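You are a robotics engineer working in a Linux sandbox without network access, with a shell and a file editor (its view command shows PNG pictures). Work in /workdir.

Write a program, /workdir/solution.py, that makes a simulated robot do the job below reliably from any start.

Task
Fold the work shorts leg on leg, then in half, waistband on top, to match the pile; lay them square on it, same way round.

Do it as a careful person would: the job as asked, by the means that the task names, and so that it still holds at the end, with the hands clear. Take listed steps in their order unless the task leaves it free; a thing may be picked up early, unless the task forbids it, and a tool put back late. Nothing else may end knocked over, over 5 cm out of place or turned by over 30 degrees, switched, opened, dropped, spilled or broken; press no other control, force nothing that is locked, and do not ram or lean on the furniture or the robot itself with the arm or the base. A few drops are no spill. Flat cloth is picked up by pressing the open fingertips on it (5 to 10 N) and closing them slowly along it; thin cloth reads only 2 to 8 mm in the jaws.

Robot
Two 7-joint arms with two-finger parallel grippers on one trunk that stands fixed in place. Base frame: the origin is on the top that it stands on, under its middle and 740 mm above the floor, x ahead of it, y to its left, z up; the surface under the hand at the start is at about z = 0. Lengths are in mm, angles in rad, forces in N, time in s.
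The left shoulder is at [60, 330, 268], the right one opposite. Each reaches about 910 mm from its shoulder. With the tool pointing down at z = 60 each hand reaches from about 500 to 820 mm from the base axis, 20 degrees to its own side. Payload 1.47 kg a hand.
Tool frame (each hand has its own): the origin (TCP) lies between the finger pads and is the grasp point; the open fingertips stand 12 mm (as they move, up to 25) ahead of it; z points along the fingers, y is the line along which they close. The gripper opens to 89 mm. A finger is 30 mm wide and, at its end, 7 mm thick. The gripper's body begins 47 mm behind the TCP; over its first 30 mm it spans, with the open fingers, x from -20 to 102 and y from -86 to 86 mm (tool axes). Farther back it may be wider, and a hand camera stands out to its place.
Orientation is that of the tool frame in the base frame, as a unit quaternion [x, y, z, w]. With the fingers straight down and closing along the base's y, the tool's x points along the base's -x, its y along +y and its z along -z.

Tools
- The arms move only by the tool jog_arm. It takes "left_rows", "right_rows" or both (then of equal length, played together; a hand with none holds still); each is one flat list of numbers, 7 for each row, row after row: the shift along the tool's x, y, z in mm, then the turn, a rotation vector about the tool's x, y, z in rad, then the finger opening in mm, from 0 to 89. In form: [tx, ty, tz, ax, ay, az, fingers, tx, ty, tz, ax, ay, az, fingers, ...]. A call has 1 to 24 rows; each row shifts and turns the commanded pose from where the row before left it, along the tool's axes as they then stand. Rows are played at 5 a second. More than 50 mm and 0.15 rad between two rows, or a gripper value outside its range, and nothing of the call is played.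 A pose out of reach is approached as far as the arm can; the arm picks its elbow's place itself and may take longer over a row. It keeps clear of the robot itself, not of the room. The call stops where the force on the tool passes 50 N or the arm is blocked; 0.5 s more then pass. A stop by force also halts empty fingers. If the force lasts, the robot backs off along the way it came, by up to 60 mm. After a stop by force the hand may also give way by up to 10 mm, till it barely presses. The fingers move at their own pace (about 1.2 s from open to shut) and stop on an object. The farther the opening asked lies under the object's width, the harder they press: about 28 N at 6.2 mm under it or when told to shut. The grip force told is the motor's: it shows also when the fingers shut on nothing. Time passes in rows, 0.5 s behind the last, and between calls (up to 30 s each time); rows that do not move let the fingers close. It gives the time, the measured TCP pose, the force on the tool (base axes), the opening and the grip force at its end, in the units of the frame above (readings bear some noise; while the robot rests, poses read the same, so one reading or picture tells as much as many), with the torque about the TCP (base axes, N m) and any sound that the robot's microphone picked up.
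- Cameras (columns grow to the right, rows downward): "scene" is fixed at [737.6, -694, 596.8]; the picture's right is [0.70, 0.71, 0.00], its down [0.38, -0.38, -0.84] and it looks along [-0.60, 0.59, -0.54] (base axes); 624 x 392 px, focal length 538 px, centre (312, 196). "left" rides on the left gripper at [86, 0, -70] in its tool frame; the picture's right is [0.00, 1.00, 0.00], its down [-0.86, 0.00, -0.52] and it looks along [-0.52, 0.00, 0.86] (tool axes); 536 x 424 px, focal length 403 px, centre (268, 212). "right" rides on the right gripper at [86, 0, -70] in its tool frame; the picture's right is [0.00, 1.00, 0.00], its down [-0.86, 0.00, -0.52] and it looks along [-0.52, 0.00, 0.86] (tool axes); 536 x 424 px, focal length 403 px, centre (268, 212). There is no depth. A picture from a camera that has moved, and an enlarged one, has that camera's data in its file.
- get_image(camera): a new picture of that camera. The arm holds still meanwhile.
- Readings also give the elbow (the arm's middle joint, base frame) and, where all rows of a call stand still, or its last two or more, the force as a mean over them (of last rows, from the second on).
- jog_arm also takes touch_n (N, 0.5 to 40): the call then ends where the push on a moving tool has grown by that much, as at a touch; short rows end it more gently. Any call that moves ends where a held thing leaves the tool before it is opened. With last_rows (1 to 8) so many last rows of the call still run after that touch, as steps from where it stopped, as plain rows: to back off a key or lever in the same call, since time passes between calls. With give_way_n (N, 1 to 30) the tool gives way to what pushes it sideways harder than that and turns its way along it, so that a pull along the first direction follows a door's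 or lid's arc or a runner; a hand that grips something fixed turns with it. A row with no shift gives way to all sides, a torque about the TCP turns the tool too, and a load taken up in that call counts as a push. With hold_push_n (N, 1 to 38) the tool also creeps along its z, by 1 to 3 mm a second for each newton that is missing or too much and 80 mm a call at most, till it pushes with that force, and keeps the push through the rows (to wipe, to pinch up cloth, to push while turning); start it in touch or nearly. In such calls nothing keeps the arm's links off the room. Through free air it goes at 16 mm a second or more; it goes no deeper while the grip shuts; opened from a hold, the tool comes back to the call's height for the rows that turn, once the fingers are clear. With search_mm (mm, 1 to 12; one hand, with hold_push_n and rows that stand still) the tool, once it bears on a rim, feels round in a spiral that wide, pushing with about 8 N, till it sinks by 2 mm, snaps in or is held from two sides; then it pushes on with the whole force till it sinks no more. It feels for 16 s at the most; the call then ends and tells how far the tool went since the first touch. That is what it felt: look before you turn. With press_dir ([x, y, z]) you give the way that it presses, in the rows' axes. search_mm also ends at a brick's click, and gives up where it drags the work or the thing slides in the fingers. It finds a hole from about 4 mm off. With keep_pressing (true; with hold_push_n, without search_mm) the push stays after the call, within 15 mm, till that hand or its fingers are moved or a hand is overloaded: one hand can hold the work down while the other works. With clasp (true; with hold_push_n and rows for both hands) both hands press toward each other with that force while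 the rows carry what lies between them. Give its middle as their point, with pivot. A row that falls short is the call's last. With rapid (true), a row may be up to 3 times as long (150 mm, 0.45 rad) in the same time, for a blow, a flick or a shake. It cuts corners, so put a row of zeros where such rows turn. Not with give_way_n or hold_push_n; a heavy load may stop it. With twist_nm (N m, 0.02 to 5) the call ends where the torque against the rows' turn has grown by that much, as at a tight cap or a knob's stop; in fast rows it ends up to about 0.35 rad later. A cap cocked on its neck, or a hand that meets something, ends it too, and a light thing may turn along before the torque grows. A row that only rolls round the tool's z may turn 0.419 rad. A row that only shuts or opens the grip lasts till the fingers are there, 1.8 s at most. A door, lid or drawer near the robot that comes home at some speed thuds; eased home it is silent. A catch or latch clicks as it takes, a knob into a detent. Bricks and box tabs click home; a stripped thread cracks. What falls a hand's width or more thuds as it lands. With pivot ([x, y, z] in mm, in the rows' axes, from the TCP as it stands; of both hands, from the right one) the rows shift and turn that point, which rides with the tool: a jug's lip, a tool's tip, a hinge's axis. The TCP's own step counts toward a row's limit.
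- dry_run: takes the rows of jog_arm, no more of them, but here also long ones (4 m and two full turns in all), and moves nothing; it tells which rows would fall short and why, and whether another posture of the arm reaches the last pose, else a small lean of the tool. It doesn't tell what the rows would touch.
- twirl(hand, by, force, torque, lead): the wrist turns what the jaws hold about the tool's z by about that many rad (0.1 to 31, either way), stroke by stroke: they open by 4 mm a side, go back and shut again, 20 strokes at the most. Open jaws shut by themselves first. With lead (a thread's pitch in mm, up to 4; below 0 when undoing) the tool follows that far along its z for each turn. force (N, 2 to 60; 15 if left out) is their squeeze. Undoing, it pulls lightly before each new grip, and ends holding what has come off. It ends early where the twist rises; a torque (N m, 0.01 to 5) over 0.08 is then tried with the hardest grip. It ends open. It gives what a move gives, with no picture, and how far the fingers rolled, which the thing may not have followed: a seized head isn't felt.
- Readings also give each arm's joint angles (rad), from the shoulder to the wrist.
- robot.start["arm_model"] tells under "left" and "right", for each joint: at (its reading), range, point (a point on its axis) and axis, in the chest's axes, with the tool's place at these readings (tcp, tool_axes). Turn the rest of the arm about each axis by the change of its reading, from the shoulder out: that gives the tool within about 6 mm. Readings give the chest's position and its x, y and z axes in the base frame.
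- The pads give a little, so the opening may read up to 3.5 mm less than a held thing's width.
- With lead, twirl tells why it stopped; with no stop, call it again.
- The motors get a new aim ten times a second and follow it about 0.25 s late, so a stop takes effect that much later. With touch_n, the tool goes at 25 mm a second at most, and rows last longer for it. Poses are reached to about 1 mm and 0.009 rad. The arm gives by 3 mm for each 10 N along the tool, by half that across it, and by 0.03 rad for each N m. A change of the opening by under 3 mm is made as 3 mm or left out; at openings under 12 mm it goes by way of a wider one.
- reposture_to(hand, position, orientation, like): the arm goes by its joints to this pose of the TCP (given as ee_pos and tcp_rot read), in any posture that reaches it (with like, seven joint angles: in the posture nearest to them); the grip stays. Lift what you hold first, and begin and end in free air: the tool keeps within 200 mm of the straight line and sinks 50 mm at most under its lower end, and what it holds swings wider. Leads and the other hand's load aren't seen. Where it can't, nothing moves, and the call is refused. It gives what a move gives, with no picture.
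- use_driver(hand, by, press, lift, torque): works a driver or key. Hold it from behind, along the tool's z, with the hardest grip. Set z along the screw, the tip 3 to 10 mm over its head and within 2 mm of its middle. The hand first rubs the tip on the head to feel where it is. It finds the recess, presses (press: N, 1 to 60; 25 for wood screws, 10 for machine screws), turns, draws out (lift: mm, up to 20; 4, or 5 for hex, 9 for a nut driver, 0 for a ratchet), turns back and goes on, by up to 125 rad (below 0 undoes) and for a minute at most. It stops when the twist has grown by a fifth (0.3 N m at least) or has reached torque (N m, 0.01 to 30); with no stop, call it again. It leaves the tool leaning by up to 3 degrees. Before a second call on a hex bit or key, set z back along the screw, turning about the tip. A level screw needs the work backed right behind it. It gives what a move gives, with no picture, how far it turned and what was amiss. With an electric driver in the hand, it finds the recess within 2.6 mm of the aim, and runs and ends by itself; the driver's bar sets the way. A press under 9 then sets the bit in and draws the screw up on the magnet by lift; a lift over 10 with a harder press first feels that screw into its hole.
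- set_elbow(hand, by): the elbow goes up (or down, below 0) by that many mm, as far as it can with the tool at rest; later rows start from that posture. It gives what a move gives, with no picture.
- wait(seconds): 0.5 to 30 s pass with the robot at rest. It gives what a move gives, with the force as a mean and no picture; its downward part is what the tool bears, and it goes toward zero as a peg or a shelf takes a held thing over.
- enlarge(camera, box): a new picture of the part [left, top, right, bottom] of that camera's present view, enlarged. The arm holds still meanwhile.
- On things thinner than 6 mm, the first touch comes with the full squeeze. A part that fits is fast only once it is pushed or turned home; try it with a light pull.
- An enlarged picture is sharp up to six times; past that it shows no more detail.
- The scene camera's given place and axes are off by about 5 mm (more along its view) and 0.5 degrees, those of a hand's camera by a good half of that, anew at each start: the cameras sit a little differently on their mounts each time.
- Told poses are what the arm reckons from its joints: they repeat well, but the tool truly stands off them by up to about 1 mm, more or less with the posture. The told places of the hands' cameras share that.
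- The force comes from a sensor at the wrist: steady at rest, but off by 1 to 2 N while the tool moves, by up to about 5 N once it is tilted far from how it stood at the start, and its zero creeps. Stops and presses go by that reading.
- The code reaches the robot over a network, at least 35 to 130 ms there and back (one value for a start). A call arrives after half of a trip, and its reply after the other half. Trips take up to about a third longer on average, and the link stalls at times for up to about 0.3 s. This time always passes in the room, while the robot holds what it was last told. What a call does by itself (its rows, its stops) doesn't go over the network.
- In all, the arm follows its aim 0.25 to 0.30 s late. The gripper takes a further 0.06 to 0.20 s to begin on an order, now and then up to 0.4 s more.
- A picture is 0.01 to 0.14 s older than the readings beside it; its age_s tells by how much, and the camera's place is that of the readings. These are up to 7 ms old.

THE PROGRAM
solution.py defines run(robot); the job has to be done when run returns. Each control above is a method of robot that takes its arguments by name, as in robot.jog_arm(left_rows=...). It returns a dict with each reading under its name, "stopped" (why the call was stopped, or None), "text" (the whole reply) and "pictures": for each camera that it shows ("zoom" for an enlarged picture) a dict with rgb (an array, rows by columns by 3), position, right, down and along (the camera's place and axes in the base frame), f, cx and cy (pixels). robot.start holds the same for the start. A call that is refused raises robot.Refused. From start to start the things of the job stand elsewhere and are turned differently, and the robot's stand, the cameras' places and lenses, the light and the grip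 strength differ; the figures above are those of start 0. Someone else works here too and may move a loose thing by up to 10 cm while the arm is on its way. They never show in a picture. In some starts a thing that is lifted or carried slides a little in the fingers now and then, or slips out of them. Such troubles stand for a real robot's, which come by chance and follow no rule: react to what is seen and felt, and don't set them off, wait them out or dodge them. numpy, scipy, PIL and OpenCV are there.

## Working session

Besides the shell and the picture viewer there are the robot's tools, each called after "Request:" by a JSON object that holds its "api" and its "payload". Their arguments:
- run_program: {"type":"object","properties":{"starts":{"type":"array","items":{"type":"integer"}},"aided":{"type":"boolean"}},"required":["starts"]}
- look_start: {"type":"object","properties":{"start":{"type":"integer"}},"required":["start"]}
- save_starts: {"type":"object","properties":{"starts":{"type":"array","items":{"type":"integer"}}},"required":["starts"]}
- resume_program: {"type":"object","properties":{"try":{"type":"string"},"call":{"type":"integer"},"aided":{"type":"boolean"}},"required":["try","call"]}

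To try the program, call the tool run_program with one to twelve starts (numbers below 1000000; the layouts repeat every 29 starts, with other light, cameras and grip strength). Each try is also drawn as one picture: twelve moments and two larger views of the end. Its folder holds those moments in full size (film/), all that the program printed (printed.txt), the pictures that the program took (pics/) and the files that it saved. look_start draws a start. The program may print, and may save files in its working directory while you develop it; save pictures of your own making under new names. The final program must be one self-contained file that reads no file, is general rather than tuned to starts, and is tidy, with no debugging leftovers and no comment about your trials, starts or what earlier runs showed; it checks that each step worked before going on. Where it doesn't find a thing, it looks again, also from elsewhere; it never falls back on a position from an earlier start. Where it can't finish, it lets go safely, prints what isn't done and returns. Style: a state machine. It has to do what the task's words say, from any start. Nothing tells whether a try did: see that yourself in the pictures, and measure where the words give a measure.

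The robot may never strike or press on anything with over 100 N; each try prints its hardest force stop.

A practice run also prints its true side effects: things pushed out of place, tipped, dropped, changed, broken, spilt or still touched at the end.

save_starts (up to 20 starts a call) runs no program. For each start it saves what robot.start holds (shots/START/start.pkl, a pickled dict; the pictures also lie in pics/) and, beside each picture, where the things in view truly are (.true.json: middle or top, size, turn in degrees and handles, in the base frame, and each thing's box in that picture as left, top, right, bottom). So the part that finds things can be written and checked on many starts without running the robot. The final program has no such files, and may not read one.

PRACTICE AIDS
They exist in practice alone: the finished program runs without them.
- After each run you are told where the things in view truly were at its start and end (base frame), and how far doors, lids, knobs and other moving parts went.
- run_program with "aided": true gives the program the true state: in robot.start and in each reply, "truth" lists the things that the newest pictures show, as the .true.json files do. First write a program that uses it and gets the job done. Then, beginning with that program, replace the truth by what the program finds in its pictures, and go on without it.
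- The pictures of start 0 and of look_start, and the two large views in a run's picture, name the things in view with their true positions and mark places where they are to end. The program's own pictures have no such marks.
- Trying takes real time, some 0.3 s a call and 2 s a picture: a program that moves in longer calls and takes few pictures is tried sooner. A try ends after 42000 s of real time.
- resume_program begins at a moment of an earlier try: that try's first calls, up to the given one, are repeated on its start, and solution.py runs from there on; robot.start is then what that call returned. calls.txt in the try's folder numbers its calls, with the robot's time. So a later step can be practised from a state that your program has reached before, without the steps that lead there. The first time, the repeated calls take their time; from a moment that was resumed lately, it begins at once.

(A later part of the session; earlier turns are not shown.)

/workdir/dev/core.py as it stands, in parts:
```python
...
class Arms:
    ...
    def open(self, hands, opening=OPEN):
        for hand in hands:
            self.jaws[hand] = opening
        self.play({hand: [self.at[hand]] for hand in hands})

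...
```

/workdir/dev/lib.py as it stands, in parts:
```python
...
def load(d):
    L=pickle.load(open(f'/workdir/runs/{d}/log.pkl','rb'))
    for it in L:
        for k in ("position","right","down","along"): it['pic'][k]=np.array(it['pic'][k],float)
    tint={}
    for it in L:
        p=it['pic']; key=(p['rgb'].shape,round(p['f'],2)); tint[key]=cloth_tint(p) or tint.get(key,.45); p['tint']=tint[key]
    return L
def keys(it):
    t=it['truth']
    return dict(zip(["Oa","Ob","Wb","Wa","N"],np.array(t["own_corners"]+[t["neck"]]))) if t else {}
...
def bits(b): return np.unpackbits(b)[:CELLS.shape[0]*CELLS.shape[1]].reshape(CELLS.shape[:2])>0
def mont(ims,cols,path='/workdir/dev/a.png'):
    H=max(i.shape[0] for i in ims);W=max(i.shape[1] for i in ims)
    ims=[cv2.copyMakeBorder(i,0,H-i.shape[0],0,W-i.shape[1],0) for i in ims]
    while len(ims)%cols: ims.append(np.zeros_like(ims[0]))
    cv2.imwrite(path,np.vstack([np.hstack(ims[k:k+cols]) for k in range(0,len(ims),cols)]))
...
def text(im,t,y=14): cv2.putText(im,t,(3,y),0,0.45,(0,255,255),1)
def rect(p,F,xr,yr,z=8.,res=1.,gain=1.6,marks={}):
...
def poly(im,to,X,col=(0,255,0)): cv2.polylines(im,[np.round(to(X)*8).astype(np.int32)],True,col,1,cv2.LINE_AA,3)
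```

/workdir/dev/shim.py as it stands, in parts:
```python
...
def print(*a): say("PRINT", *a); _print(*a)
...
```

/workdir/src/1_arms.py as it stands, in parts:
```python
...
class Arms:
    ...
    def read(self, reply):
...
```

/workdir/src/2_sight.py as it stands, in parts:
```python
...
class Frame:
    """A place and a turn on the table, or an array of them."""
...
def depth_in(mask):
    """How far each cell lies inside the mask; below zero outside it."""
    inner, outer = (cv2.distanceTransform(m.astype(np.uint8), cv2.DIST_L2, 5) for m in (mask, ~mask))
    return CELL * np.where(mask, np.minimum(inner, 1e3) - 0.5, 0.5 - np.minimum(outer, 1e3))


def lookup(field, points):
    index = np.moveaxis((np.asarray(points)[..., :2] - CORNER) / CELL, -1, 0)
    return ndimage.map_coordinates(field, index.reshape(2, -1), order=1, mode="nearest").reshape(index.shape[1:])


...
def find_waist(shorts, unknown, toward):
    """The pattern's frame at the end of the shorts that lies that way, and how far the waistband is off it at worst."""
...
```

```bash
cd /workdir && cat src/4_job.py
```

```text
# ---------------------------------------------------------------- handling cloth

TOP = 880.0                      # the height of the hand that the shorts hang from
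HIGH_VIEW, CLOSE_VIEW = 740.0, 560.0
CORNER_PINCH, DEEP_PINCH = 56.0, 74.0
LEGS_OFF = 24.0
WAIST_OFF = 15.0                 # a waistband farther than this from the pattern is tucked in or turned over


class Hands(Arms):
    """Looking, pinching, carrying and laying down."""

    def __init__(self, robot):
        super().__init__(robot)
        self.site = None
        self.tints = {hand: 0.43 for hand in HANDS}

    def picture(self, hand):
        picture = dict(self.robot.get_image(camera=hand)["pictures"][hand])
        picture.update({key: np.array(picture[key], float) for key in ("position", "right", "down", "along")})
        picture["tint"] = self.tints[hand] = cloth_tint(picture) or self.tints[hand]
        return picture

    def rise(self):
        low = [hand for hand in HANDS if self.at[hand][2] < 170.0]
        if low:
            self.go({hand: [carrying(hand, raised(self.at[hand], 200.0), self.at[hand][3])] for hand in low})

    def look(self, points, height=HIGH_VIEW):
        """A picture from above that shows these points."""
        points = np.atleast_2d(points)
        shifts = np.stack(np.meshgrid(*[np.arange(-120.0, 121.0, 40.0)] * 2), -1).reshape(-1, 2)
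        views = [(hand, looking(hand, points.mean(0) + shift, height), shift) for hand in HANDS for shift in shifts
                 if abs(bearing(hand, points.mean(0) + shift)) < 1.5]
        hand, p, _ = max(views, key=lambda v: min(view_margin(v[1], points), 0.07) - 1e-4 * norm(v[2])
                         - 2.0 * behind_robot(v[1], points)
                         - 0.3 * (norm(v[1][4:]) - CAMERA_TILT) - 2e-5 * radius(v[0], v[1]))
        self.rise()
        self.jaws = {side: OPEN for side in HANDS}
        self.travel({hand: p, other(hand): parked(other(hand))})
        return self.picture(hand)

    def sweep(self, strokes):
        """Presses the fingertips on the cloth and closes them along it, from one opening to another."""
        drop = min(self.at[hand][2] for hand in strokes) - 5.0
        self.go({hand: [moved(self.at[hand], (0.0, 0.0, -drop))] for hand in strokes}, step=5.0, touch_n=3.0)
        jaws = {hand: [wide] * 4 + [*np.linspace(wide, max(narrow, 14.0), 8)[1:], narrow, narrow]
                for hand, (wide, narrow) in strokes.items()}
        self.play({hand: [self.at[hand]] * len(jaws[hand]) for hand in strokes}, jaws=jaws, hold_push_n=7.0)
        self.jaws.update({hand: narrow for hand, (_, narrow) in strokes.items()})

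    def pinch(self, grips, heads, opening, gaps=(), heap=0.0):
        """Pinches up the cloth; a hand for which gaps in it are listed draws those shut first."""
        def above(z, places):
            return {hand: [carrying(hand, raised(p, z + self.site.floor(p)), heads[hand])] for hand, p in places.items()}

        gaps = dict(gaps)
        first = {hand: gaps[hand][0][0] if hand in gaps else p for hand, p in grips.items()}
        self.rise()
        self.jaws.update({hand: OPEN if hand in gaps else opening for hand in grips})
        self.travel({hand: above(150.0 + heap, first)[hand][0] if hand in grips else parked(hand) for hand in HANDS})
        self.must(above(52.0 + heap, first))
        for hand, places in gaps.items():
            for place, gap in places:
                if self.jaws[hand] < OPEN:
                    self.set_jaws([hand], OPEN)
                    self.must(above(50.0, {hand: place}))
                self.sweep({hand: (OPEN, OPEN - gap)})
                self.go(above(42.0, {hand: place}))
                self.must(above(50.0, {hand: place}))
            self.set_jaws([hand], opening)
        self.sweep({hand: (self.jaws[hand], 0.0) for hand in grips})
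        self.confirm_hold(grips)

    def pair(self, middle, turn, span, z, wish=(0.0, 0.0)):
        """Both hands' poses round middle; they turn along with the cloth between them."""
        return {hand: carrying(hand, raised(middle + SIDE[hand] * unit(turn) * span / 2, z),
                               self.at[hand][3] + turn - course(self.at), wish) for hand in HANDS}

    def follow(self, pairs, step=40.0):
        self.must({hand: [p[hand] for p in pairs] for hand in HANDS}, step)

    def middle(self):
        return (self.at["left"][:2] + self.at["right"][:2]) / 2

    def lift(self, z, drift):
        """Raises both hands to z, moving them by drift on the way."""
        self.follow([self.pair(self.middle() + share ** 2 * drift, course(self.at), norm(self.span()),
                               self.at["left"][2] + share * (z - self.at["left"][2]))
                     for share in (0.25, 0.5, 0.75, 1.0)], 30.0)

    def carry(self, middle, turn, span, z):
        start = np.array([*self.middle(), course(self.at), norm(self.span()), self.at["left"][2]])
        stations = np.linspace(start, [*middle, turn, span, z], 7)[1:]
        for s in stations[:-1]:
            s[:2] = self.site.passing_place(s[:2], unit(s[2]) * s[3] / 2)
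        self.follow([self.pair(s[:2], *s[2:]) for s in stations])

    def tighten(self, widest, pull):
        """Draws the hands apart till the cloth pulls with that force, or they are that far apart."""
        def part(by):
            shift = self.span() / norm(self.span()) * by / 2
            return {hand: [moved(self.at[hand], SIDE[hand] * shift)] for hand in HANDS}

        self.wait(0.5)
        slack = min(self.tension(), 3.0)
        self.go(part(lack(norm(self.span()), widest)), step=5.0, touch_n=3.0)
        for _ in range(4):
            missing = pull - self.tension() + slack
            by = min(np.clip(1.5 * missing, -12.0, 12.0), widest - norm(self.span()))
            if abs(by) < 3.0:
                break
            self.go(part(by), step=5.0)

    def lay(self, lane, ends, hang, run, floor=0.0, lean=0.0):
        """Lowers the cloth, which hangs that deep, while drawing it run mm along the lane; lets go at its origin."""
        at = {hand: lane(0.0, ends[hand]) for hand in HANDS}
        middle, turn, span = (at["left"] + at["right"]) / 2, course(at), norm(self.span())
        low = max(floor, *(self.site.floor(p) for p in at.values())) + 34.0
        back, z = -unit(lane.turn), floor + hang

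        def station(behind, height):
            wish = back * lean * np.clip(1.0 - behind / 200.0, 0.0, 1.0)
            return self.pair(middle + back * behind, turn, span, height, wish)

        self.carry(middle + back * run, turn, span, z + 55.0)
        self.wait(0.6)
        slope = np.linspace((run - 90.0, z - 50.0), (40.0, max(z - run + 65.0, low + 35.0)), 5)
        self.follow([station(run, z)] + [station(*s) for s in slope] + [station(30.0, low + 25.0)], 25.0)
        self.follow([station(12.0, low + 3.0), station(0.0, low)], 10.0)
        self.let_go()

    def let_go(self):
        hands = sorted(self.holding)
        self.set_jaws(hands, 44.0)
        self.go({hand: [moved(self.at[hand], (0.0, 0.0, 15.0) - 25.0 * axes_of(self.at[hand])[:, 2])] for hand in hands}, 15.0)
        self.rise()

    def take(self, grips, lane, ends, run, opening, gaps=()):
        """Pinches the cloth with both hands, turned so that they can go on along that lane."""
        stations = [grips] + [{hand: lane(along, ends[hand]) for hand in HANDS} for along in (-run, 0.0)]
        self.pinch(grips, {hand: self.site.head_for(hand, stations) for hand in HANDS}, opening, gaps)

    def find_low_corner(self, holder, swing):
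        """Lets the shorts hang from the holder, and looks at their end from the side with the other hand."""
        taker, spot = other(holder), self.site.hanging_spot()
        head = bearing(holder, spot)
        self.jaws[taker] = OPEN
        if self.at[holder][2] < 400.0:
            self.must({holder: [carrying(holder, raised(self.at[holder], 420.0), self.at[holder][3])]})
        self.travel({holder: carrying(holder, raised(spot - 30.0 * unit(head), TOP), head),
                     taker: facing(taker, raised(spot, 250.0), 420.0, swing)})
        self.wait(1.5)
        pictures = [self.picture(taker)]
        end = hanging_end(pictures[0])
        aim = pictures[0]["position"] + 420.0 * end[0] if end else raised(spot, 420.0)
        for side in (1.0, -1.0, 0.0, 1.0, -1.0, 0.0, 1.0):
            point = raised(aim + side * 35.0 * pictures[0]["right"], np.clip(aim[2], 170.0, 420.0) + side * 20.0)
            self.must({taker: [facing(taker, point, 400.0, swing)]})
            pictures = pictures[-2:] + [self.picture(taker)]
            corners = [lowest_corner(main, [p for p in pictures if p is not main]) for main in pictures[:0:-1]]
            corners = [c for c in corners if c is not None and norm(c[:2] - spot) < 230.0]
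            if len(corners) == 2 and (norm(corners[0] - corners[1]) < 30.0):
                return np.mean(corners, 0)
        if not corners:
            raise Setback("no low corner is seen")
        return corners[0]

    def grab(self, hand, point):
        """Takes a hanging corner: the open jaws pass under its tip and rise round it."""
        at = facing(hand, point, 0.0)
        forward = raised(at[4:] / norm(at[4:]), 0.0)
        at[:3] = point + 32.0 * forward
        self.jaws[hand] = OPEN
        self.must({hand: [moved(at, (0.0, 0.0, -45.0) - 130.0 * forward)]})
        self.must({hand: [moved(at, (0.0, 0.0, -38.0) - 15.0 * forward), at]}, 25.0)
        self.set_jaws([hand], 0.0)
        self.confirm_hold([hand])

    def beside(self, span, heights):
        """Poses side by side over the table."""
        spot = self.site.hanging_spot()
        return {hand: carrying(hand, raised(spot + (20.0, SIDE[hand] * span / 2), heights[hand]), SIDE[hand] * QUARTER)
                for hand in HANDS}

    def change_over(self):
        """Raises the lower hand past the upper one, so that cloth which is draped over its corner falls off."""
        lower = min(HANDS, key=lambda hand: self.at[hand][2])
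        rise = np.clip(norm(self.span()) - 400.0, 0.0, 170.0)
        goals = self.beside(250.0, {lower: 600.0 + rise, other(lower): 600.0})
        halfway = {hand: (self.at[hand] + goals[hand]) / 2 for hand in HANDS}
        for hand, p in halfway.items():
            halfway[hand] = carrying(hand, p[:3] + (0.0, SIDE[hand] * (40.0 + 0.3 * rise), 0.0), p[3], p[4:])
        self.follow([halfway, goals])


# ---------------------------------------------------------------- the job

class Job:
    """The state machine: each state is a method that returns the next one."""

    VISITS = 14

    def __init__(self, robot):
        self.robot, self.hands = robot, Hands(robot)
        self.site = self.lane = self.shorts = self.hidden = self.unknown = self.waist = None
        self.grabs = self.spreads = 0
        self.setbacks = Counter()

    def run(self):
        state, visits = self.survey, Counter()
        while state:
            visits[state] += 1
            if visits[state] > self.VISITS:
                return self.give_up(state.__name__)
            try:
                state = state()
            except (Setback, self.robot.Refused) as trouble:
                print("%s: %s" % (state.__name__, trouble))
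                self.setbacks[state.__name__] += 1
                if self.lane:
                    self.site.failed.append(self.lane)
                state = self.recover

    def cloth_in(self, blue):
        """Notes which cells show the shorts, and which ones can't tell."""
        covered = (blue > WOOD_BLUE) & (blue < CLOTH_BLUE) & (self.site.table > 10.0)
        self.hidden = np.isnan(blue) | ndimage.binary_opening(covered, iterations=6)
        self.unknown = self.hidden | (self.site.off_pile < 6.0)
        cloth = (blue > CLOTH_BLUE) & ~self.unknown & (self.site.table > -40.0) & (norm(CELLS) > 70.0)
        labels, _ = ndimage.label(ndimage.binary_opening(cloth, iterations=2))
        cores = np.unique(labels[depth_in(cloth) > 24.0])
        self.shorts = np.isin(labels, cores[cores > 0])

    def view(self, points, height=HIGH_VIEW):
        """Looks at the shorts round these points, from further places till their edges there are seen."""
        wanted = np.any([norm(CELLS - point) < 70.0 for point in points], 0)
        blue, self.hidden = np.full(CELLS.shape[:2], np.nan), np.ones(CELLS.shape[:2], bool)
        for _ in range(3):
            seen = plan_view([self.hands.look(points, height)], 6.0)
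            blue = np.where(self.hidden & ~np.isnan(seen), seen, blue)
            self.cloth_in(blue)
            hidden = largest(ndimage.binary_dilation(self.shorts, iterations=2) & self.hidden & wanted)
            if hidden.sum() < 20:
                break
            points = CELLS[hidden][::10]
        if not self.shorts.any():
            raise Setback("the shorts are not where they were laid")

    def survey(self):
        """Finds the table, the pile and the shorts."""
        hands = self.hands
        hands.rise()
        hands.jaws = {hand: OPEN for hand in HANDS}
        hands.travel({hand: looking(hand, np.array([390.0, SIDE[hand] * 390.0]), HIGH_VIEW) for hand in HANDS})
        pictures = [hands.picture(hand) for hand in HANDS] + [hands.look(np.array([(90.0, 0.0), (560.0, 0.0)]))]
        blue = plan_view(pictures, 25.0)
        wood = np.fmin.reduce([plan_view([p], 0.0) for p in pictures]) < WOOD_BLUE
        table = hull(largest(ndimage.binary_opening(wood | (blue > CLOTH_BLUE), iterations=4)))
        pile, share = find_pile((blue > CLOTH_BLUE) & table)
        if self.site is None:
            if share < 0.6:
                raise Setback("the pile is not found")
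            self.site = hands.site = Site(table, pile)
        elif share > 0.6:
            self.site.set_pile(pile)
        self.cloth_in(blue)
        return self.pick

    def pick(self):
        """Pinches a part of the shorts that juts out."""
        depth = depth_in(self.shorts)
        spots = CELLS[abs(depth - 22.0) < 2.0]
        if not len(spots):
            raise Setback("the shorts are not found")
        middle = CELLS[self.shorts].mean(0)
        costs = {hand: 4.0 * self.site.pinch_cost(hand, spots) - norm(spots - middle)
                 + 0.5 * lack(520.0, radius(hand, spots)) for hand in HANDS}
        hand = min(HANDS, key=lambda h: costs[h].min())
        spot = spots[np.argmin(costs[hand])]
        out = bearing(hand, spot)
        head = out + wrap(angle_of(spot - middle) + QUARTER - out, np.pi)
        self.hands.pinch({hand: spot}, {hand: head}, CORNER_PINCH, heap=45.0)
        self.grabs = self.spreads = 0
        return self.hang

    def hang(self):
        """Takes the lowest corner of the hanging shorts; in the end each hand has one."""
        hands = self.hands
        holder, = hands.holding
        corner = hands.find_low_corner(holder, (0.0, -0.3, 0.2)[self.setbacks["hang"] % 3])
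        length = norm(hands.at[holder][:3] - corner)
        hands.grab(other(holder), corner)
        self.grabs += 1
        hands.change_over()
        if self.grabs > 1 and length > 560.0 or self.grabs > 3 and length > 450.0:
            hands.follow([hands.beside(min(0.75 * length, 500.0), dict.fromkeys(HANDS, 550.0))])
            hands.tighten(min(0.85 * length, 540.0), 3.0)
            return self.lay_by_hems
        hands.set_jaws([holder], 70.0)
        return self.hang

    def lay_by_hems(self):
        """Draws the shorts down by their outer hem corners, so that the waist comes to lie flat."""
        span = norm(self.hands.span())
        self.lane = self.site.hem_lane(span)
        self.hands.lay(self.lane, {hand: SIDE[hand] * span / 2 for hand in HANDS}, LENGTH + 15.0, HEM_RUN)
        self.spreads += 1
        self.view(self.lane([-290, -290, -290, -170, -170, 0], [-200, 0, 200, -250, 250, 0]))
        self.waist, off = find_waist(self.shorts, self.unknown, self.lane.turn + np.pi)
        if off > 3 * WAIST_OFF or self.lane.local(self.waist.origin)[0] > -150.0:
            return self.pick
        return self.lay_by_waist if off < WAIST_OFF else self.take_hems

    def lay_by_waist(self):
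        """Lifts the shorts by the waist's corners and draws them down, so that the legs come to lie flat."""
        hands, site = self.hands, self.site
        grips = self.share_out(*waist_grips(self.shorts, self.waist))
        self.lane = site.waist_lane()
        hands.take(grips, self.lane, {hand: -SIDE[hand] * WAIST for hand in HANDS}, WAIST_RUN, CORNER_PINCH)
        hands.lift(480.0, 0.7 * (CELLS[self.shorts].mean(0) - hands.middle()))
        hands.tighten(2 * WAIST + 40.0, 9.0)
        span = norm(hands.span())
        hands.lay(self.lane, {hand: -SIDE[hand] * span / 2 for hand in HANDS}, LENGTH - INSET, WAIST_RUN)
        self.view(self.lane([25, 25, 25, -250, -460, -460], [-190, 0, 190, 0, -90, 90]))
        self.waist, off = find_waist(self.shorts, self.unknown, self.lane.turn)
        return self.fold_legs if off < WAIST_OFF and seam_grips(self.shorts, self.waist) else self.take_hems

    def share_out(self, a, b):
        """Which hand takes which of the two grips."""
        left, right = min((a, b), (b, a), key=lambda pair: self.site.pair_cost(*pair))
        if self.site.pair_cost(left, right) > 130.0:
            raise Setback("the corners are out of reach")
        return {"left": left, "right": right}

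    def take_hems(self):
        """Takes the outer hem corners again, if the shorts didn't come to lie as they should."""
        hands, waist = self.hands, self.waist
        if self.spreads > 2:
            return self.pick
        reach = np.clip(waist.local(CELLS[self.shorts])[:, 1].max(), 200.0, LENGTH)
        self.view(waist([-HEM, HEM, -HEM, HEM], [reach, reach, reach - 120.0, reach - 120.0]))
        shorts = self.shorts & (self.site.table > 0.0)
        a, b = (corner_grip(shorts, unit(waist.turn + QUARTER + side * 0.9)) for side in (1, -1))
        if norm(a - b) < 420.0:
            return self.pick
        hands.take(self.share_out(a, b), self.site.hem_lane(540.0), {hand: SIDE[hand] * 270.0 for hand in HANDS},
                   HEM_RUN, CORNER_PINCH)
        hands.lift(400.0, 0.5 * (CELLS[self.shorts].mean(0) - hands.middle()))
        hands.carry(self.site.hanging_spot() + (30.0, 0.0), QUARTER, min(norm(a - b) - 15.0, 480.0), 530.0)
        hands.tighten(540.0, 4.0)
        return self.lay_by_hems

    def fold_legs(self):
        """Lifts the shorts by their centre seam, so that leg hangs on leg, and draws them down."""
        waist, gaps = seam_grips(self.shorts, self.waist)
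        hems, plans = gaps[-1][0], []
        for hand in HANDS:
            grips = {hand: waist, other(hand): hems}
            lane, cost = self.site.legs_lane(hand)
            plans.append((cost + 1.5 * self.site.pair_cost(grips["left"], grips["right"]), hand, grips, lane))
        _, hand, grips, self.lane = min(plans, key=lambda plan: plan[0])
        span = norm(waist - hems)
        ends = {hand: SEAM_INSET - LENGTH / 2, other(hand): SEAM_INSET - LENGTH / 2 + span}
        self.hands.take(grips, self.lane, ends, HEM + 15.0, DEEP_PINCH, {other(hand): gaps})
        self.hands.lift(HEM + 70.0, np.zeros(2))
        self.hands.tighten(span + 15.0, 3.0)
        self.hands.lay(self.lane, ends, HEM, HEM + 15.0, lean=0.4)
        return self.halve

    def halve(self):
        """Lifts the folded legs by their middle, so that they hang in half, and draws them down on the pile."""
        site, hands = self.site, self.hands
        self.refind_pile()
        self.view(self.lane(15.0 - PATTERN[:, 0], PATTERN[:, 1] - LENGTH / 2), CLOSE_VIEW + 60.0)
        guess = Frame(self.lane(15.0, -LENGTH / 2), self.lane.turn + np.pi)
        legs, off, hems = find_legs(self.shorts, self.unknown, guess)
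        if off > LEGS_OFF:
            raise Setback("the legs don't lie on each other")
        # A slightly slanted fold brings the hems out as far as they are on the pile.
        slant = np.clip((PIECE_WIDTH - hems) / (2 * (LENGTH - FOLD)), 0.0, 0.06)
        grips = {hand: legs(out, -FOLD - slant * (out - HEM / 2)) for hand, out in FOLD_GRIPS.items()}
        lane = Frame(site.pile(0.0, 15.0 + slant * HEM / 2), site.pile.turn - QUARTER - slant)
        hands.take(grips, lane, FOLD_GRIPS, FOLD, DEEP_PINCH)
        hands.lift(FOLD + 70.0, np.zeros(2))
        hands.tighten(norm(grips["left"] - grips["right"]) + 6.0, 2.0)
        hands.lay(lane, FOLD_GRIPS, FOLD - 10.0, FOLD - 5.0, floor=32.0, lean=0.4)
        return self.check

    def refind_pile(self):
        near = self.site.pile(*PIECE.mean(0))
        pile, share = find_pile(plan_view([self.hands.look(self.site.pile(*PIECE.T), CLOSE_VIEW)], 28.0) > CLOTH_BLUE, near)
        if share > 0.6:
            self.site.set_pile(pile)

    def check(self):
        self.hands.look(self.site.pile(*PIECE.T), CLOSE_VIEW)
        return None

    def recover(self):
        """Goes on from what the hands still hold."""
        hands = self.hands
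        hands.wait(0.5)
        if len(hands.holding) == 2:
            hands.change_over()
            hands.set_jaws(["left"], 70.0)
        free = [hand for hand in HANDS if hand not in hands.holding]
        hands.set_jaws(free, OPEN)
        hands.rise()
        hands.travel({hand: parked(hand) for hand in free})
        return self.hang if hands.holding else self.survey

    def give_up(self, step):
        print("Not done: the shorts are not folded on the pile; the step '%s' kept failing." % step)


def run(robot):
    Job(robot).run()
```

```bash
cd /workdir && cat dev/xall.py dev/shim.py dev/mk.sh dev/sum.sh dev/lib.py dev/tv.py dev/tf.py dev/tm.py; ls runs | tail -30
```

```text
class Late(Exception): pass
def guard(j):
    if j.robot.last["clock"] - j.robot.start["clock"] > LIMIT: raise Late()
LIMIT = 200
for n in ("survey", "pick", "hang", "take_hems"): hook(Job, n, guard)
def DEV(job):
    try: job.run()
    except Late: say("LATE")
hook(Hands, "let_go", lambda h: scene(h, "down"))
def held(h, *a):
    if h.robot.tag in ("fold_legs", "halve", "lay_by_waist"):
        old = h.robot.tag; h.robot.tag = "held"
        for c in ("scene",) + (HANDS if old != "lay_by_waist" else ()): h.robot.get_image(camera=c)
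        h.robot.tag = old
hook(Hands, "tighten", None, held)
def spy(name, show):
    f = globals()[name]
    def g(*a, **k):
        r = f(*a, **k); say("  " + name, show(r)); return r
    globals()[name] = g
spy("find_waist", lambda r: f"{r[1]:.0f}")
spy("find_slit", lambda r: f"c{r[0,2]:.0f} h{r[-1,2]:.0f} w{r[-min(8,len(r)),1]:.0f}" if len(r) else "-")
spy("find_legs", lambda r: (note(legs=(r[0].origin, r[0].turn)), f"{r[1]:.0f} O{r[2]:.0f}")[1])
def fin(j, r):
    note(pile=(j.site.pile.origin, j.site.pile.turn))
    p = dict(LOG[-1]["pic"]); p.update({k: np.array(p[k], float) for k in ("position", "right", "down", "along")})
    u = project(p, raised(j.site.pile([-30, 330, 330, -30], [-30, -30, 300, 300]), 45.0)); c = u.mean(0); w = max(np.ptp(u[:, 0]), np.ptp(u[:, 1]) * 536 / 424) / 2
    hand = min(HANDS, key=lambda h: norm(j.hands.at[h][:3] - p["position"])); j.robot.tag = "zoom"
    j.robot.enlarge(camera=hand, box=[int(max(c[0] - w, 0)), int(max(c[1] - w * 424 / 536, 0)), int(min(c[0] + w, 535)), int(min(c[1] + w * 424 / 536, 423))])
    say("  final", *[n + S([*j.site.pile.local(v), v[2]]) for n, v in j.robot.keys().items()])
hook(Job, "check", None, fin)


# ================= development shim
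import pickle, time, traceback
T0 = time.time()
LOG = []
def say(*a):
    with open("say.txt", "a") as f: f.write(" ".join(map(str, a)) + "\n")
def I(v): return np.round(np.asarray(v, float)).astype(int).tolist()
def S(v): return ",".join(map(str, I(v)))
class Spy:
    def __init__(s, r): s.r = r; s.start = r.start; s.Refused = r.Refused; s.tag = ""; s.truth = r.start.get("truth"); s.n = 0; s.last = r.start; s.fmax = 0
    def __getattr__(s, name):
        f = getattr(s.r, name)
        def call(**kw):
            s.n += 1
            r = f(**kw)
            if "left_ee_pos" in r:
                for h in HANDS:
                    a, b = s.last[h + "_width"], r[h + "_width"]
                    if a < 20 and b < a - 1.3: say(f"   ~{h[0]} #{s.n} w{a}>{b} z{r[h+'_ee_pos'][2]:.0f}")
                s.last = r
            if r.get("truth"): s.truth = r["truth"]
            if name == "reposture_to": say(" ! reposture", kw["hand"], s.n, np.round(r[kw["hand"] + "_joint angles"], 1).tolist())
            if name == "jog_arm":
                for h in HANDS:
                    q = r[h + "_joint angles"]; wound = abs(q[0] + SIDE[h] * bearing(h, r[h + "_ee_pos"])) > 1.4
                    if wound and not s.__dict__.get("w" + h): say(" ! wound", h, s.n, S(r[h + "_ee_pos"]), np.round(q, 1).tolist())
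                    s.__dict__["w" + h] = wound
            if name in ("get_image", "enlarge"):
                p = list(r["pictures"].values())[0]
                t = [x for x in r.get("truth") or [] if x["name"].startswith("blue")]
                LOG.append(dict(tag=s.tag, pic=p, truth=t[0] if t else None, all=r.get("truth"), call=s.n))
                pickle.dump(LOG, open("log.pkl", "wb"))
            elif name == "jog_arm":
                if r["stopped"] and "touch_n" not in kw: say(" ! stop", s.tag, s.n, r["stopped"][:110])
                if "out of reach" in r["text"]: say(" ! short", s.tag, s.n, [l for l in r["text"].split("\n") if "out of reach" in l][0].replace("hand out of reach, approached as far as the arm can", "")[:120], *[S(r[h + "_ee_pos"]) for h in HANDS])
            return r
        return call
    def show(s, tag):
        L = s.last
        say(f"{tag} #{s.n} t{L['clock']:.0f}", *[f"{h[0]}{S(L[h+'_ee_pos'])} w{L[h+'_width']} F{norm(np.array(L[h+'_wrist_force'])):.0f}" for h in HANDS if L[h+'_width'] < 30])
    def keys(s):
        T = [t for t in s.truth or [] if t["name"].startswith("blue")]
        if not T or "own_corners" not in T[0]: return {}
        return dict(zip(["Oa", "Ob", "Wb", "Wa", "N"], np.array(T[0]["own_corners"] + [T[0]["neck"]])))
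    def near(s, p):
        k = s.keys(); p = np.asarray(p)
        return " ".join(f"{n}:{d}" for d, n in sorted((int(norm(v[:len(p)] - p)), n) for n, v in k.items())[:2])
def hook(cls, name, before=None, after=None):
    f = getattr(cls, name)
    def g(self, *a, **k):
        if before: before(self, *a, **k)
        r = f(self, *a, **k)
        if after: after(self, r, *a, **k)
        return r
    g.__name__ = name
    setattr(cls, name, g)
def state_hook(name):
    def b(j): j.robot.tag = name; j.robot.show(name.upper())
    hook(Job, name, b)
for n in STATES: state_hook(n)
_print = print
def print(*a): say("PRINT", *a); _print(*a)
def note(**k): LOG[-1].setdefault("notes", {}).update(k); pickle.dump(LOG, open("log.pkl", "wb"))
def scene(h, tag):
    old = h.robot.tag; h.robot.tag = tag; h.robot.get_image(camera="scene"); h.robot.tag = old
hook(Hands, "pinch", lambda h, g, *a, **k: say("  pinch", *[f"{n[0]}{S(p)} {h.robot.near(p)}" for n, p in g.items()]), lambda h, *a, **k: h.robot.show("  shut"))
hook(Hands, "find_low_corner", None, lambda h, r, holder, *a: say("  corner", None if r is None else f"{S(r)} {h.robot.near(r)} L{norm(h.at[holder][:3]-r):.0f}", "held", h.robot.near(h.at[holder][:3])))
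hook(Hands, "grab", None, lambda h, *a: h.robot.show("  grab"))
hook(Hands, "tighten", None, lambda h, *a: say(f"  taut {norm(h.span()):.0f} T{h.tension():.1f}"))
hook(Hands, "lay", lambda h, lane, *a, **k: say(f"  lay {S(lane.origin)} {np.degrees(lane.turn):.0f}"))
hook(Hands, "let_go", lambda h: h.robot.show("  laid"))
def seen(j, *a):
    T = [t for t in j.robot.truth or [] if t["name"].startswith("blue")]
    say("  seen", T and T[0].get("lies_open"), *[n + S(v) for n, v in j.robot.keys().items()])
    note(shorts=np.packbits(j.shorts), unknown=np.packbits(j.unknown), lane=(j.lane.origin, j.lane.turn), pile=(j.site.pile.origin, j.site.pile.turn))
hook(Job, "view", None, seen)
hook(Job, "survey", None, lambda j, r: note(table=np.packbits(j.site.table > 0), pile=(j.site.pile.origin, j.site.pile.turn)))
def run(robot):
    job = Job(Spy(robot))
    try: DEV(job)
    except Exception: say(traceback.format_exc()[-900:])
    job.robot.show("END"); say(f"real {time.time()-T0:.0f}")
#!/bin/bash
# mk.sh final | mk.sh dev/xN.py (defines DEV(job))
cd /workdir
if [ "$1" = final ]; then cat src/[1-9]*.py > solution.py
else
 { cat src/[1-9]*.py; echo 'STATES = [n for n in "survey pick hang lay_by_hems lay_by_waist take_hems fold_legs halve stack check recover".split() if hasattr(Job, n)]'; cat dev/shim.py "$1"; } > solution.py
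fi
python3 -c "import solution" && wc -l solution.py
for d in runs/$1_*; do echo "== ${d#runs/}"; python3 - $d <<'P'
import sys,re
o=''
for l in open(sys.argv[1]+'/say.txt'):
    l=l.strip()
    if re.match(r'(! wound|! reposture|real|laid|grab)',l) or 'held thing left' in l: continue
    if re.match(r'[A-Z_]{3,} #',l): o+=('\n' if l[:3] in('LAY','FOL','HAL','SUR','END') else ' ')+' '.join(l.split()[:3]); continue
    if l.startswith('seen'): l=' '.join(l.split()[:2])
    if l.startswith('shut'): l='w'+'/'.join(re.findall(r' w([\d.]+)',l))
    if l.startswith('corner'): l='c '+' '.join(l.split()[2:3]+l.split()[4:5])
    if l.startswith('pinch'): l='p '+' '.join(re.findall(r'[lr]-?\d+,-?\d+ \w+:\d+',l))
    o+='; '+l.replace('find_','')[:130]
print(o.strip())
P
done
import sys,pickle,time,glob,json
exec(''.join(open(f).read() for f in sorted(glob.glob('/workdir/src/[1-9]*.py'))))
def load(d):
    L=pickle.load(open(f'/workdir/runs/{d}/log.pkl','rb'))
    for it in L:
        for k in ("position","right","down","along"): it['pic'][k]=np.array(it['pic'][k],float)
    tint={}
    for it in L:
        p=it['pic']; key=(p['rgb'].shape,round(p['f'],2)); tint[key]=cloth_tint(p) or tint.get(key,.45); p['tint']=tint[key]
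    return L
def keys(it):
    t=it['truth']
    return dict(zip(["Oa","Ob","Wb","Wa","N"],np.array(t["own_corners"]+[t["neck"]]))) if t else {}
def near(it,p): return " ".join(f"{n}:{d}" for d,n in sorted((int(norm(v[:len(p)]-p)),n) for n,v in keys(it).items())[:2])
def bits(b): return np.unpackbits(b)[:CELLS.shape[0]*CELLS.shape[1]].reshape(CELLS.shape[:2])>0
def mont(ims,cols,path='/workdir/dev/a.png'):
    H=max(i.shape[0] for i in ims);W=max(i.shape[1] for i in ims)
    ims=[cv2.copyMakeBorder(i,0,H-i.shape[0],0,W-i.shape[1],0) for i in ims]
    while len(ims)%cols: ims.append(np.zeros_like(ims[0]))
    cv2.imwrite(path,np.vstack([np.hstack(ims[k:k+cols]) for k in range(0,len(ims),cols)]))
def bgr(p): return p['rgb'][:,:,2::-1].copy()
def dot(im,p,x,col=(0,0,255),r=3): cv2.circle(im,tuple(int(round(v)) for v in project(p,x)),r,col,-1)
def line(im,p,X,col=(0,255,0)): cv2.polylines(im,[np.round(project(p,X)*8).astype(np.int32)],True,col,1,cv2.LINE_AA,3)
def text(im,t,y=14): cv2.putText(im,t,(3,y),0,0.45,(0,255,255),1)
def rect(p,F,xr,yr,z=8.,res=1.,gain=1.6,marks={}):
    g=np.stack(np.meshgrid(np.arange(*xr,res),np.arange(yr[1],yr[0],-res)),-1)
    px=project(p,raised(F(g[...,0],g[...,1]),z)).astype(np.float32)
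    im=np.clip(cv2.remap(bgr(p),px[...,0],px[...,1],cv2.INTER_CUBIC)*gain,0,255).astype(np.uint8)
    to=lambda X:np.stack([(F.local(X)[...,0]-xr[0])/res,(yr[1]-F.local(X)[...,1])/res],-1)
    for n,v in marks.items():
        u=tuple(int(a) for a in to(np.asarray(v,float))); cv2.circle(im,u,3,(0,0,255),-1); cv2.putText(im,n,u,0,.5,(0,255,0),1)
    for k in range(0,2000,int(50/res)): cv2.line(im,(k,0),(k,8),(0,0,255)); cv2.line(im,(0,k),(8,k),(0,0,255))
    return im,to
def poly(im,to,X,col=(0,255,0)): cv2.polylines(im,[np.round(to(X)*8).astype(np.int32)],True,col,1,cv2.LINE_AA,3)
exec(open('/workdir/dev/lib.py').read())
ims=[]
for d in sys.argv[2:]:
  for it in load(d):
    n=it.get('notes',{})
    if 'shorts' in n and it['tag'] in sys.argv[1].split(','):
      F=Frame(*n['lane']); G=Frame(F.origin,F.turn-QUARTER); xr,yr=(-400,400),((-400,150) if 'hems' in it['tag'] else (-500,50))
      im,to=rect(it['pic'],G,xr,yr,res=2.,marks=keys(it))
      for m,col in ((n['shorts'],(0,255,0)),(n['unknown'],(0,0,255))):
        for c in cv2.findContours(bits(m).astype(np.uint8),cv2.RETR_LIST,cv2.CHAIN_APPROX_NONE)[0]: poly(im,to,CELLS[c[:,0,1],c[:,0,0]],col)
      text(im,f"{d[:3]}/{d[9:]} #{it['call']}"); ims.append(im)
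mont(ims,4)
exec(open('/workdir/dev/lib.py').read())
ims=[]
for d in sys.argv[1:]:
  L=load(d); flat=None
  for k,it in enumerate(L):
    n=it.get('notes',{})
    if it['tag']=='lay_by_waist' and 'lane' in n: flat=it
    if 'legs' in n:
      if flat:
        F=Frame(*flat['notes']['lane']); im,to=rect(flat['pic'],Frame(F.origin,F.turn-QUARTER),(-330,330),(-500,70),res=1.45); ims.append(im)
      F=Frame(*n['legs']); im,to=rect(it['pic'],F,(-60,380),(-510,40),res=1.4,marks=keys(it)); poly(im,to,F(*(PATTERN*(1,-1)).T)); ims.append(im)
    if it['tag']=='check' and 'pile' in n:
      F=Frame(*n['pile']); b=[i for i in L[:k] if i['tag']=='halve' and 'notes' not in i][0]
      for i,z in((b,30),(it,45)):
        im,to=rect(i['pic'],F,(-50,360),(-70,320),z=z,res=1.,marks=keys(it) if i is it else {}); poly(im,to,F(*PIECE.T)); text(im,d); ims.append(im)
mont(ims,4)
# final piece against the true box of the pile's top piece (box = +-158.5 x +-139)
exec(open('/workdir/dev/lib.py').read())
for d in sys.argv[1:]:
  L=load(d); P=[x for i in L for x in i['all'] or [] if 'folded' in x['name'] and x['centre'][2]>20]
  for it in L:
    if it['tag']=='check' and 'pile' in it.get('notes',{}) and P and it['truth']:
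      B=Frame(P[-1]['centre'][:2],np.radians(P[-1]['yaw'])); t=it['truth']; F=Frame(*it['notes']['pile'])
      print(d,'ctr in mine',np.round(F.local(B.origin)),round(np.degrees(wrap(F.turn-B.turn)),1),'corners',np.round(B.local(np.array(t['corners']))).astype(int).tolist(),'top',t['top_z'],'open',t['lies_open'])
022_start55
022_start57
023_start29
023_start32
023_start33
023_start37
023_start41
023_start57
024_start29
024_start32
024_start33
024_start34
024_start35
024_start37
024_start38
024_start54
024_start55
024_start57
025_start30
025_start31
025_start32
025_start34
025_start35
025_start44
026_start29
026_start32
026_start33
026_start35
026_start38
026_start44
```

```bash
cd /workdir && bash dev/sum.sh 026 | cut -c1-420 && python3 dev/tv.py lay_by_hems,lay_by_waist 026_start29 026_start32 026_start33 026_start35 026_start38 026_start44
```

```text
== 026_start29
SURVEY #0 t0 PICK #6 t10; p r218,-198 Oa:121; w7.2 HANG #10 t24; c Ob:32 L540 HANG #24 t57; c Wa:19 L663; taut 541 T0.9
LAY_BY_HEMS #40 t90; lay 520,-380 0; seen 0.34; waist 34 PICK #51 t115; p r510,-94 Ob:36; w4.4 HANG #55 t134; c Wa:17 L654 HANG #75 t168; c Ob:38 L689; taut 541 T0.5
LAY_BY_HEMS #93 t204; lay 520,-380 0; seen 0.49; waist 14
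LAY_BY_WAIST #104 t227; p l331,-196 Wa:18 r339,-540 Wb:26; w4.4/5.6; taut 369 T10.0; lay 200,-240 210; seen 0.87; waist 3; slit -; LATE
END #126 t278
== 026_start32
SURVEY #0 t0 PICK #6 t10; p r284,-542 N:30; w8.4 HANG #10 t24; ~r #11 w8.4>7.1 z417; c Oa:36 L441 HANG #24 t59; c Ob:29 L676; taut 539 T0.9
LAY_BY_HEMS #40 t98; lay 540,-360 0; seen 0.41; waist 15
LAY_BY_WAIST #51 t121; p l328,-214 Wa:24 r399,-554 Wb:24; w10.8/9.3; ~r #58 w8.7>5.6 z474; taut 367 T8.6; lay 200,-240 210; seen 0.86; waist 8; slit c276 h452 w83
FOLD_LEGS #71 t169; slit c276 h452 w83; p r233,-225 N:68 l547,-41 Oa:234; w4.0/8.1; ~r #87 w8.1>5.6 z358; taut 378 T2.3; lay 460,-140 320
HALVE #100 t229; seen 0.49; legs 8 O296; p r465,-126 N:262 l330,7 Oa:204; w6.5/12.4; taut 195 T1.3; lay 418,-38 18 CHECK #122 t276; final Oa273,144,33 Ob271,207,34 Wb185,266,47 Wa192,258,59 N13,279,56
END #125 t281
== 026_start33
SURVEY #0 t0 PICK #6 t10; p l216,144 Oa:122; w7.2 HANG #10 t24; ~l #11 w7.2>4.4 z416; c Ob:41 L533 HANG #24 t57; c Oa:33 L695; ~r #36 w1.6>0.0 z859; PRINT hang: the cloth left the right hand RECOVER #36 t82 HANG #39 t90; c Ob:30 L679; taut 540 T0.6
LAY_BY_HEMS #56 t130; lay 520,360 10; seen 0.46; waist 15
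LAY_BY_WAIST #67 t154; p l251,451 Wa:42 r481,112 Wb:77; w3.2/4.0; taut 420 T-0.1; lay 200,240 140; seen 0.76; waist 24; LATE
END #87 t208
== 026_start35
SURVEY #0 t0 PICK #6 t11; p l272,168 Oa:122; w6.8 HANG #10 t24; ~l #11 w6.8>4.0 z417; c Ob:36 L525 HANG #24 t58; c Oa:36 L677; taut 541 T1.1
LAY_BY_HEMS #40 t91; lay 480,340 0; seen 0.38; waist inf PICK #51 t115; p l470,82 Ob:20; w8.0 HANG #55 t132; c Oa:54 L630; ~l #67 w6.4>4.8 z639 HANG #69 t166; c Ob:45 L645; taut 540 T0.7
LAY_BY_HEMS #89 t205; lay 480,340 0; seen 0.5; waist 15; LATE
END #100 t228
== 026_start38
SURVEY #0 t0 PICK #6 t11; p l244,12 Oa:120; w4.3 HANG #10 t25; c Ob:29 L524 HANG #24 t57; c Oa:33 L660; taut 540 T0.4
LAY_BY_HEMS #40 t93; lay 540,-220 0; seen 0.54; waist 25 TAKE_HEMS #51 t115; seen 0.54; p l527,76 Oa:15 r548,-471 Ob:23; w4.9/6.7; taut 540 T1.0
LAY_BY_HEMS #61 t146; lay 540,-220 0; seen 0.41; waist 13
LAY_BY_WAIST #72 t169; p l402,-26 Wa:19 r400,-370 Wb:31; w9.3/7.2; ~r #79 w6.7>4.3 z475; taut 368 T8.2; lay 200,-240 210; seen 0.85; waist 4; slit c276 h444 w96
FOLD_LEGS #93 t216; slit c276 h444 w96; p r233,-230 N:62 l552,-71 Ob:252; w9.3/4.9; ~l #109 w9.3>3.5 z354; taut 365 T2.0; lay 460,-120 330
HALVE #122 t274; seen 0.48; legs 10 O280; p r462,-100 N:260 l308,11 Ob:191; w10.7/8.4; taut 192 T2.2; lay 387,78 -6 CHECK #145 t323; final Oa285,153,40 Ob290,182,44 Wb196,249,47 Wa180,249,72 N14,270,55
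END #149 t329
== 026_start44
SURVEY #0 t0 PICK #6 t10; p l314,28 Oa:112; w7.2 HANG #10 t23; c Ob:24 L521 HANG #24 t58; c Oa:41 L682; taut 541 T1.1
LAY_BY_HEMS #40 t92; lay 540,-180 0; seen 0.4; waist 60 PICK #51 t113; p r512,-442 Ob:31; w10.4 HANG #55 t127; c Oa:24 L596 HANG #69 t156; c Ob:27 L661; taut 540 T0.5
LAY_BY_HEMS #85 t190; lay 540,-220 0; seen 0.57; waist 7
LAY_BY_WAIST #96 t212; p l329,2 Wa:20 r290,-347 Wb:31; w5.2/11.6; ~r #101 w11.6>9.9 z477; taut 367 T8.6; lay 140,40 160; seen 0.89; waist 11; slit c268 h436 w90
FOLD_LEGS #118 t264; slit c268 h436 w90; p l169,34 N:68 r501,-72 Oa:295; w4.9/4.9; taut 363 T1.3; lay 240,-260 200
HALVE #148 t328; seen 0.48; legs 14 O286; p r256,-271 N:271 l439,-217 Ob:196; w8.4/10.4; taut 194 T3.2; lay 497,181 6 CHECK #171 t380; final Oa292,144,34 Ob274,188,53 Wb178,264,44 Wa189,243,59 N6,269,53
END #174 t384
```

View /workdir/dev/a.png

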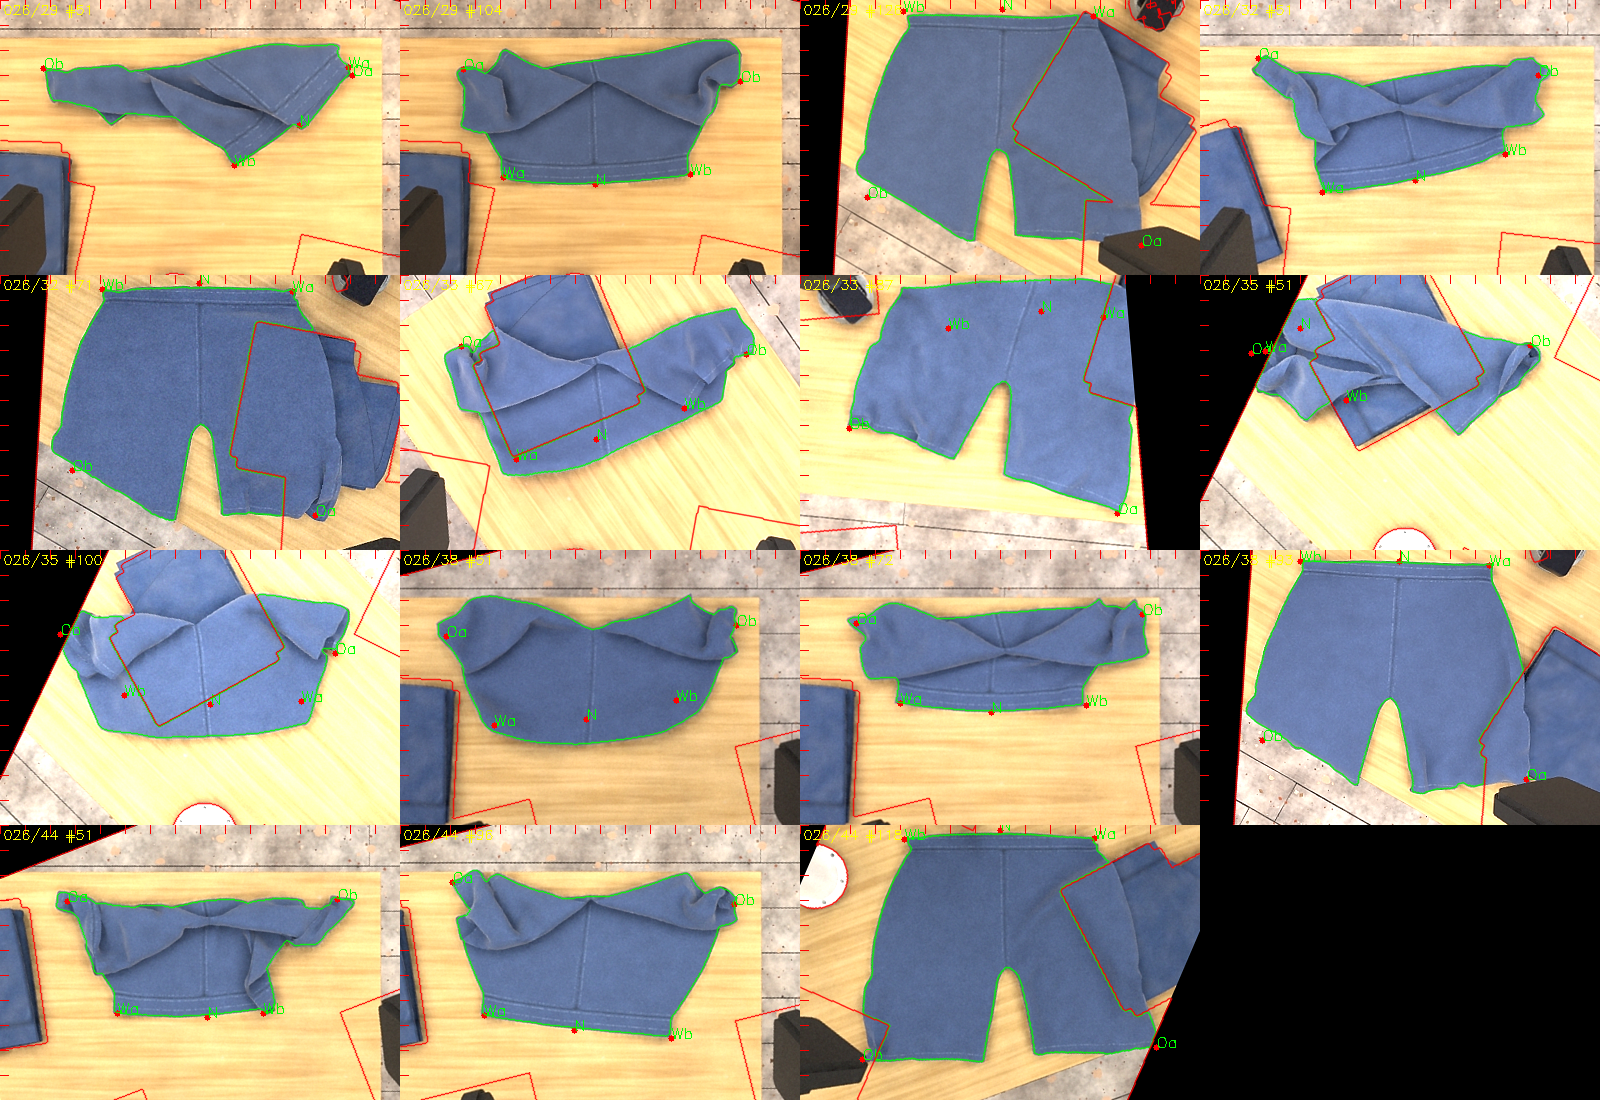

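```bash
cd /workdir && python3 dev/tm.py 025_start30 025_start34 026_start32 026_start38 026_start44; python3 - <<'E'
exec(open('/workdir/dev/lib.py').read())
L=load('026_start44')
it=[i for i in L if i['tag']=='check'][0]
for x in it['all']: print(json.dumps(x))
L=load('026_start29')
it=[i for i in L if i['tag']=='lay_by_waist' and 'notes' in i][0]
n=it['notes']; sh=bits(n['shorts']); un=bits(n['unknown']); lane=Frame(*n['lane'])
w,off=find_waist(sh,un,lane.turn); print(w.origin,w.turn,off)
depth=depth_in(sh); out=np.arange(-170,171.)
for down in range(200,480,20):
    r=lookup(depth,w(out,down+0*out))<0
    print(down,''.join('.' if v else '#' for v in r[::5]))
E
```

```text
025_start30 ctr in mine [154. 132.] -1.7 corners [[118, -145], [128, 47], [-147, 144], [-163, -100]] top 79.0 open 0.3
025_start34 ctr in mine [157. 134.] -0.4 corners [[114, -137], [137, 20], [-149, 150], [-154, -126]] top 81.0 open 0.31
026_start32 ctr in mine [155. 135.] -0.9 corners [[124, -134], [119, 70], [-146, 148], [-162, -112]] top 72.0 open 0.31
026_start38 ctr in mine [151. 133.] -1.4 corners [[146, 45], [-135, 143], [-159, -107], [104, -142]] top 80.0 open 0.29
026_start44 ctr in mine [152. 134.] -1.0 corners [[121, -137], [134, 44], [-149, 139], [-155, -120]] top 78.0 open 0.31
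{"name": "blue work shorts", "centre": [389.0, 297.0, 44.0], "corners": [[477.0, 457.0, 48.0], [296.0, 438.0, 49.0], [252.0, 143.0, 45.0], [508.0, 182.0, 60.0]], "top_z": 78.0, "own_corners": [[331.0, 451.0, 34.0], [290.0, 426.0, 53.0], [230.0, 319.0, 44.0], [249.0, 333.0, 59.0]], "lies_open": 0.31, "neck": [252.0, 148.0, 53.0]}
{"name": "folded work shorts", "centre": [363.0, 314.0, 24.0], "size": [317.0, 278.0, 16.0], "yaw": 100.0, "tilt": 0, "foot_top_z": [16.0, 32.0]}
[ 181.04891827 -245.25068831] 5.223487755982989 3.207206
200 ............................#########################################
220 ..............................#######################################
240 .............................########################################
260 ..........................###########################################
280 ....................############......###############################
300 .............##################.........#############################
320 ......########################...........############################
340 ##############################...........############################
360 #############################.............###########################
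380 .############################..............##########################
400 .############################...............#####################....
420 .############################...............##############...........
440 .#########################...................########................
460 .....................................................................
```

```bash
cd /workdir && cat > dev/tb.py <<'E'
# pile before and after, in the frame of the true box
exec(open('/workdir/dev/lib.py').read())
ims=[]
for d in sys.argv[1:]:
  L=load(d); P=[x for i in L for x in i['all'] or [] if 'folded' in x['name'] and x['centre'][2]>20]
  for k,it in enumerate(L):
    if it['tag']=='zoom':
      F=Frame(*L[k-1]['notes']['pile'])
      B=Frame(P[-1]['centre'][:2],np.radians(P[-1]['yaw'])) if P else Frame(F(154,134),F.turn+0.017)
      b=[i for i in L[:k] if i['tag']=='halve' and 'notes' not in i][-1]
      for i,z in ((b,28),(it,42)):
        im,to=rect(i['pic'],B,(-200,200),(-190,190),z=z,res=1.,gain=1.9,marks=keys(it) if i is it else {})
        poly(im,to,B([-158.5,158.5,158.5,-158.5],[-139,-139,139,139])); text(im,d); ims.append(im)
mont(ims,4)
E
python3 dev/tb.py 026_start32 026_start38 026_start44
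```

```text
(no output)
```

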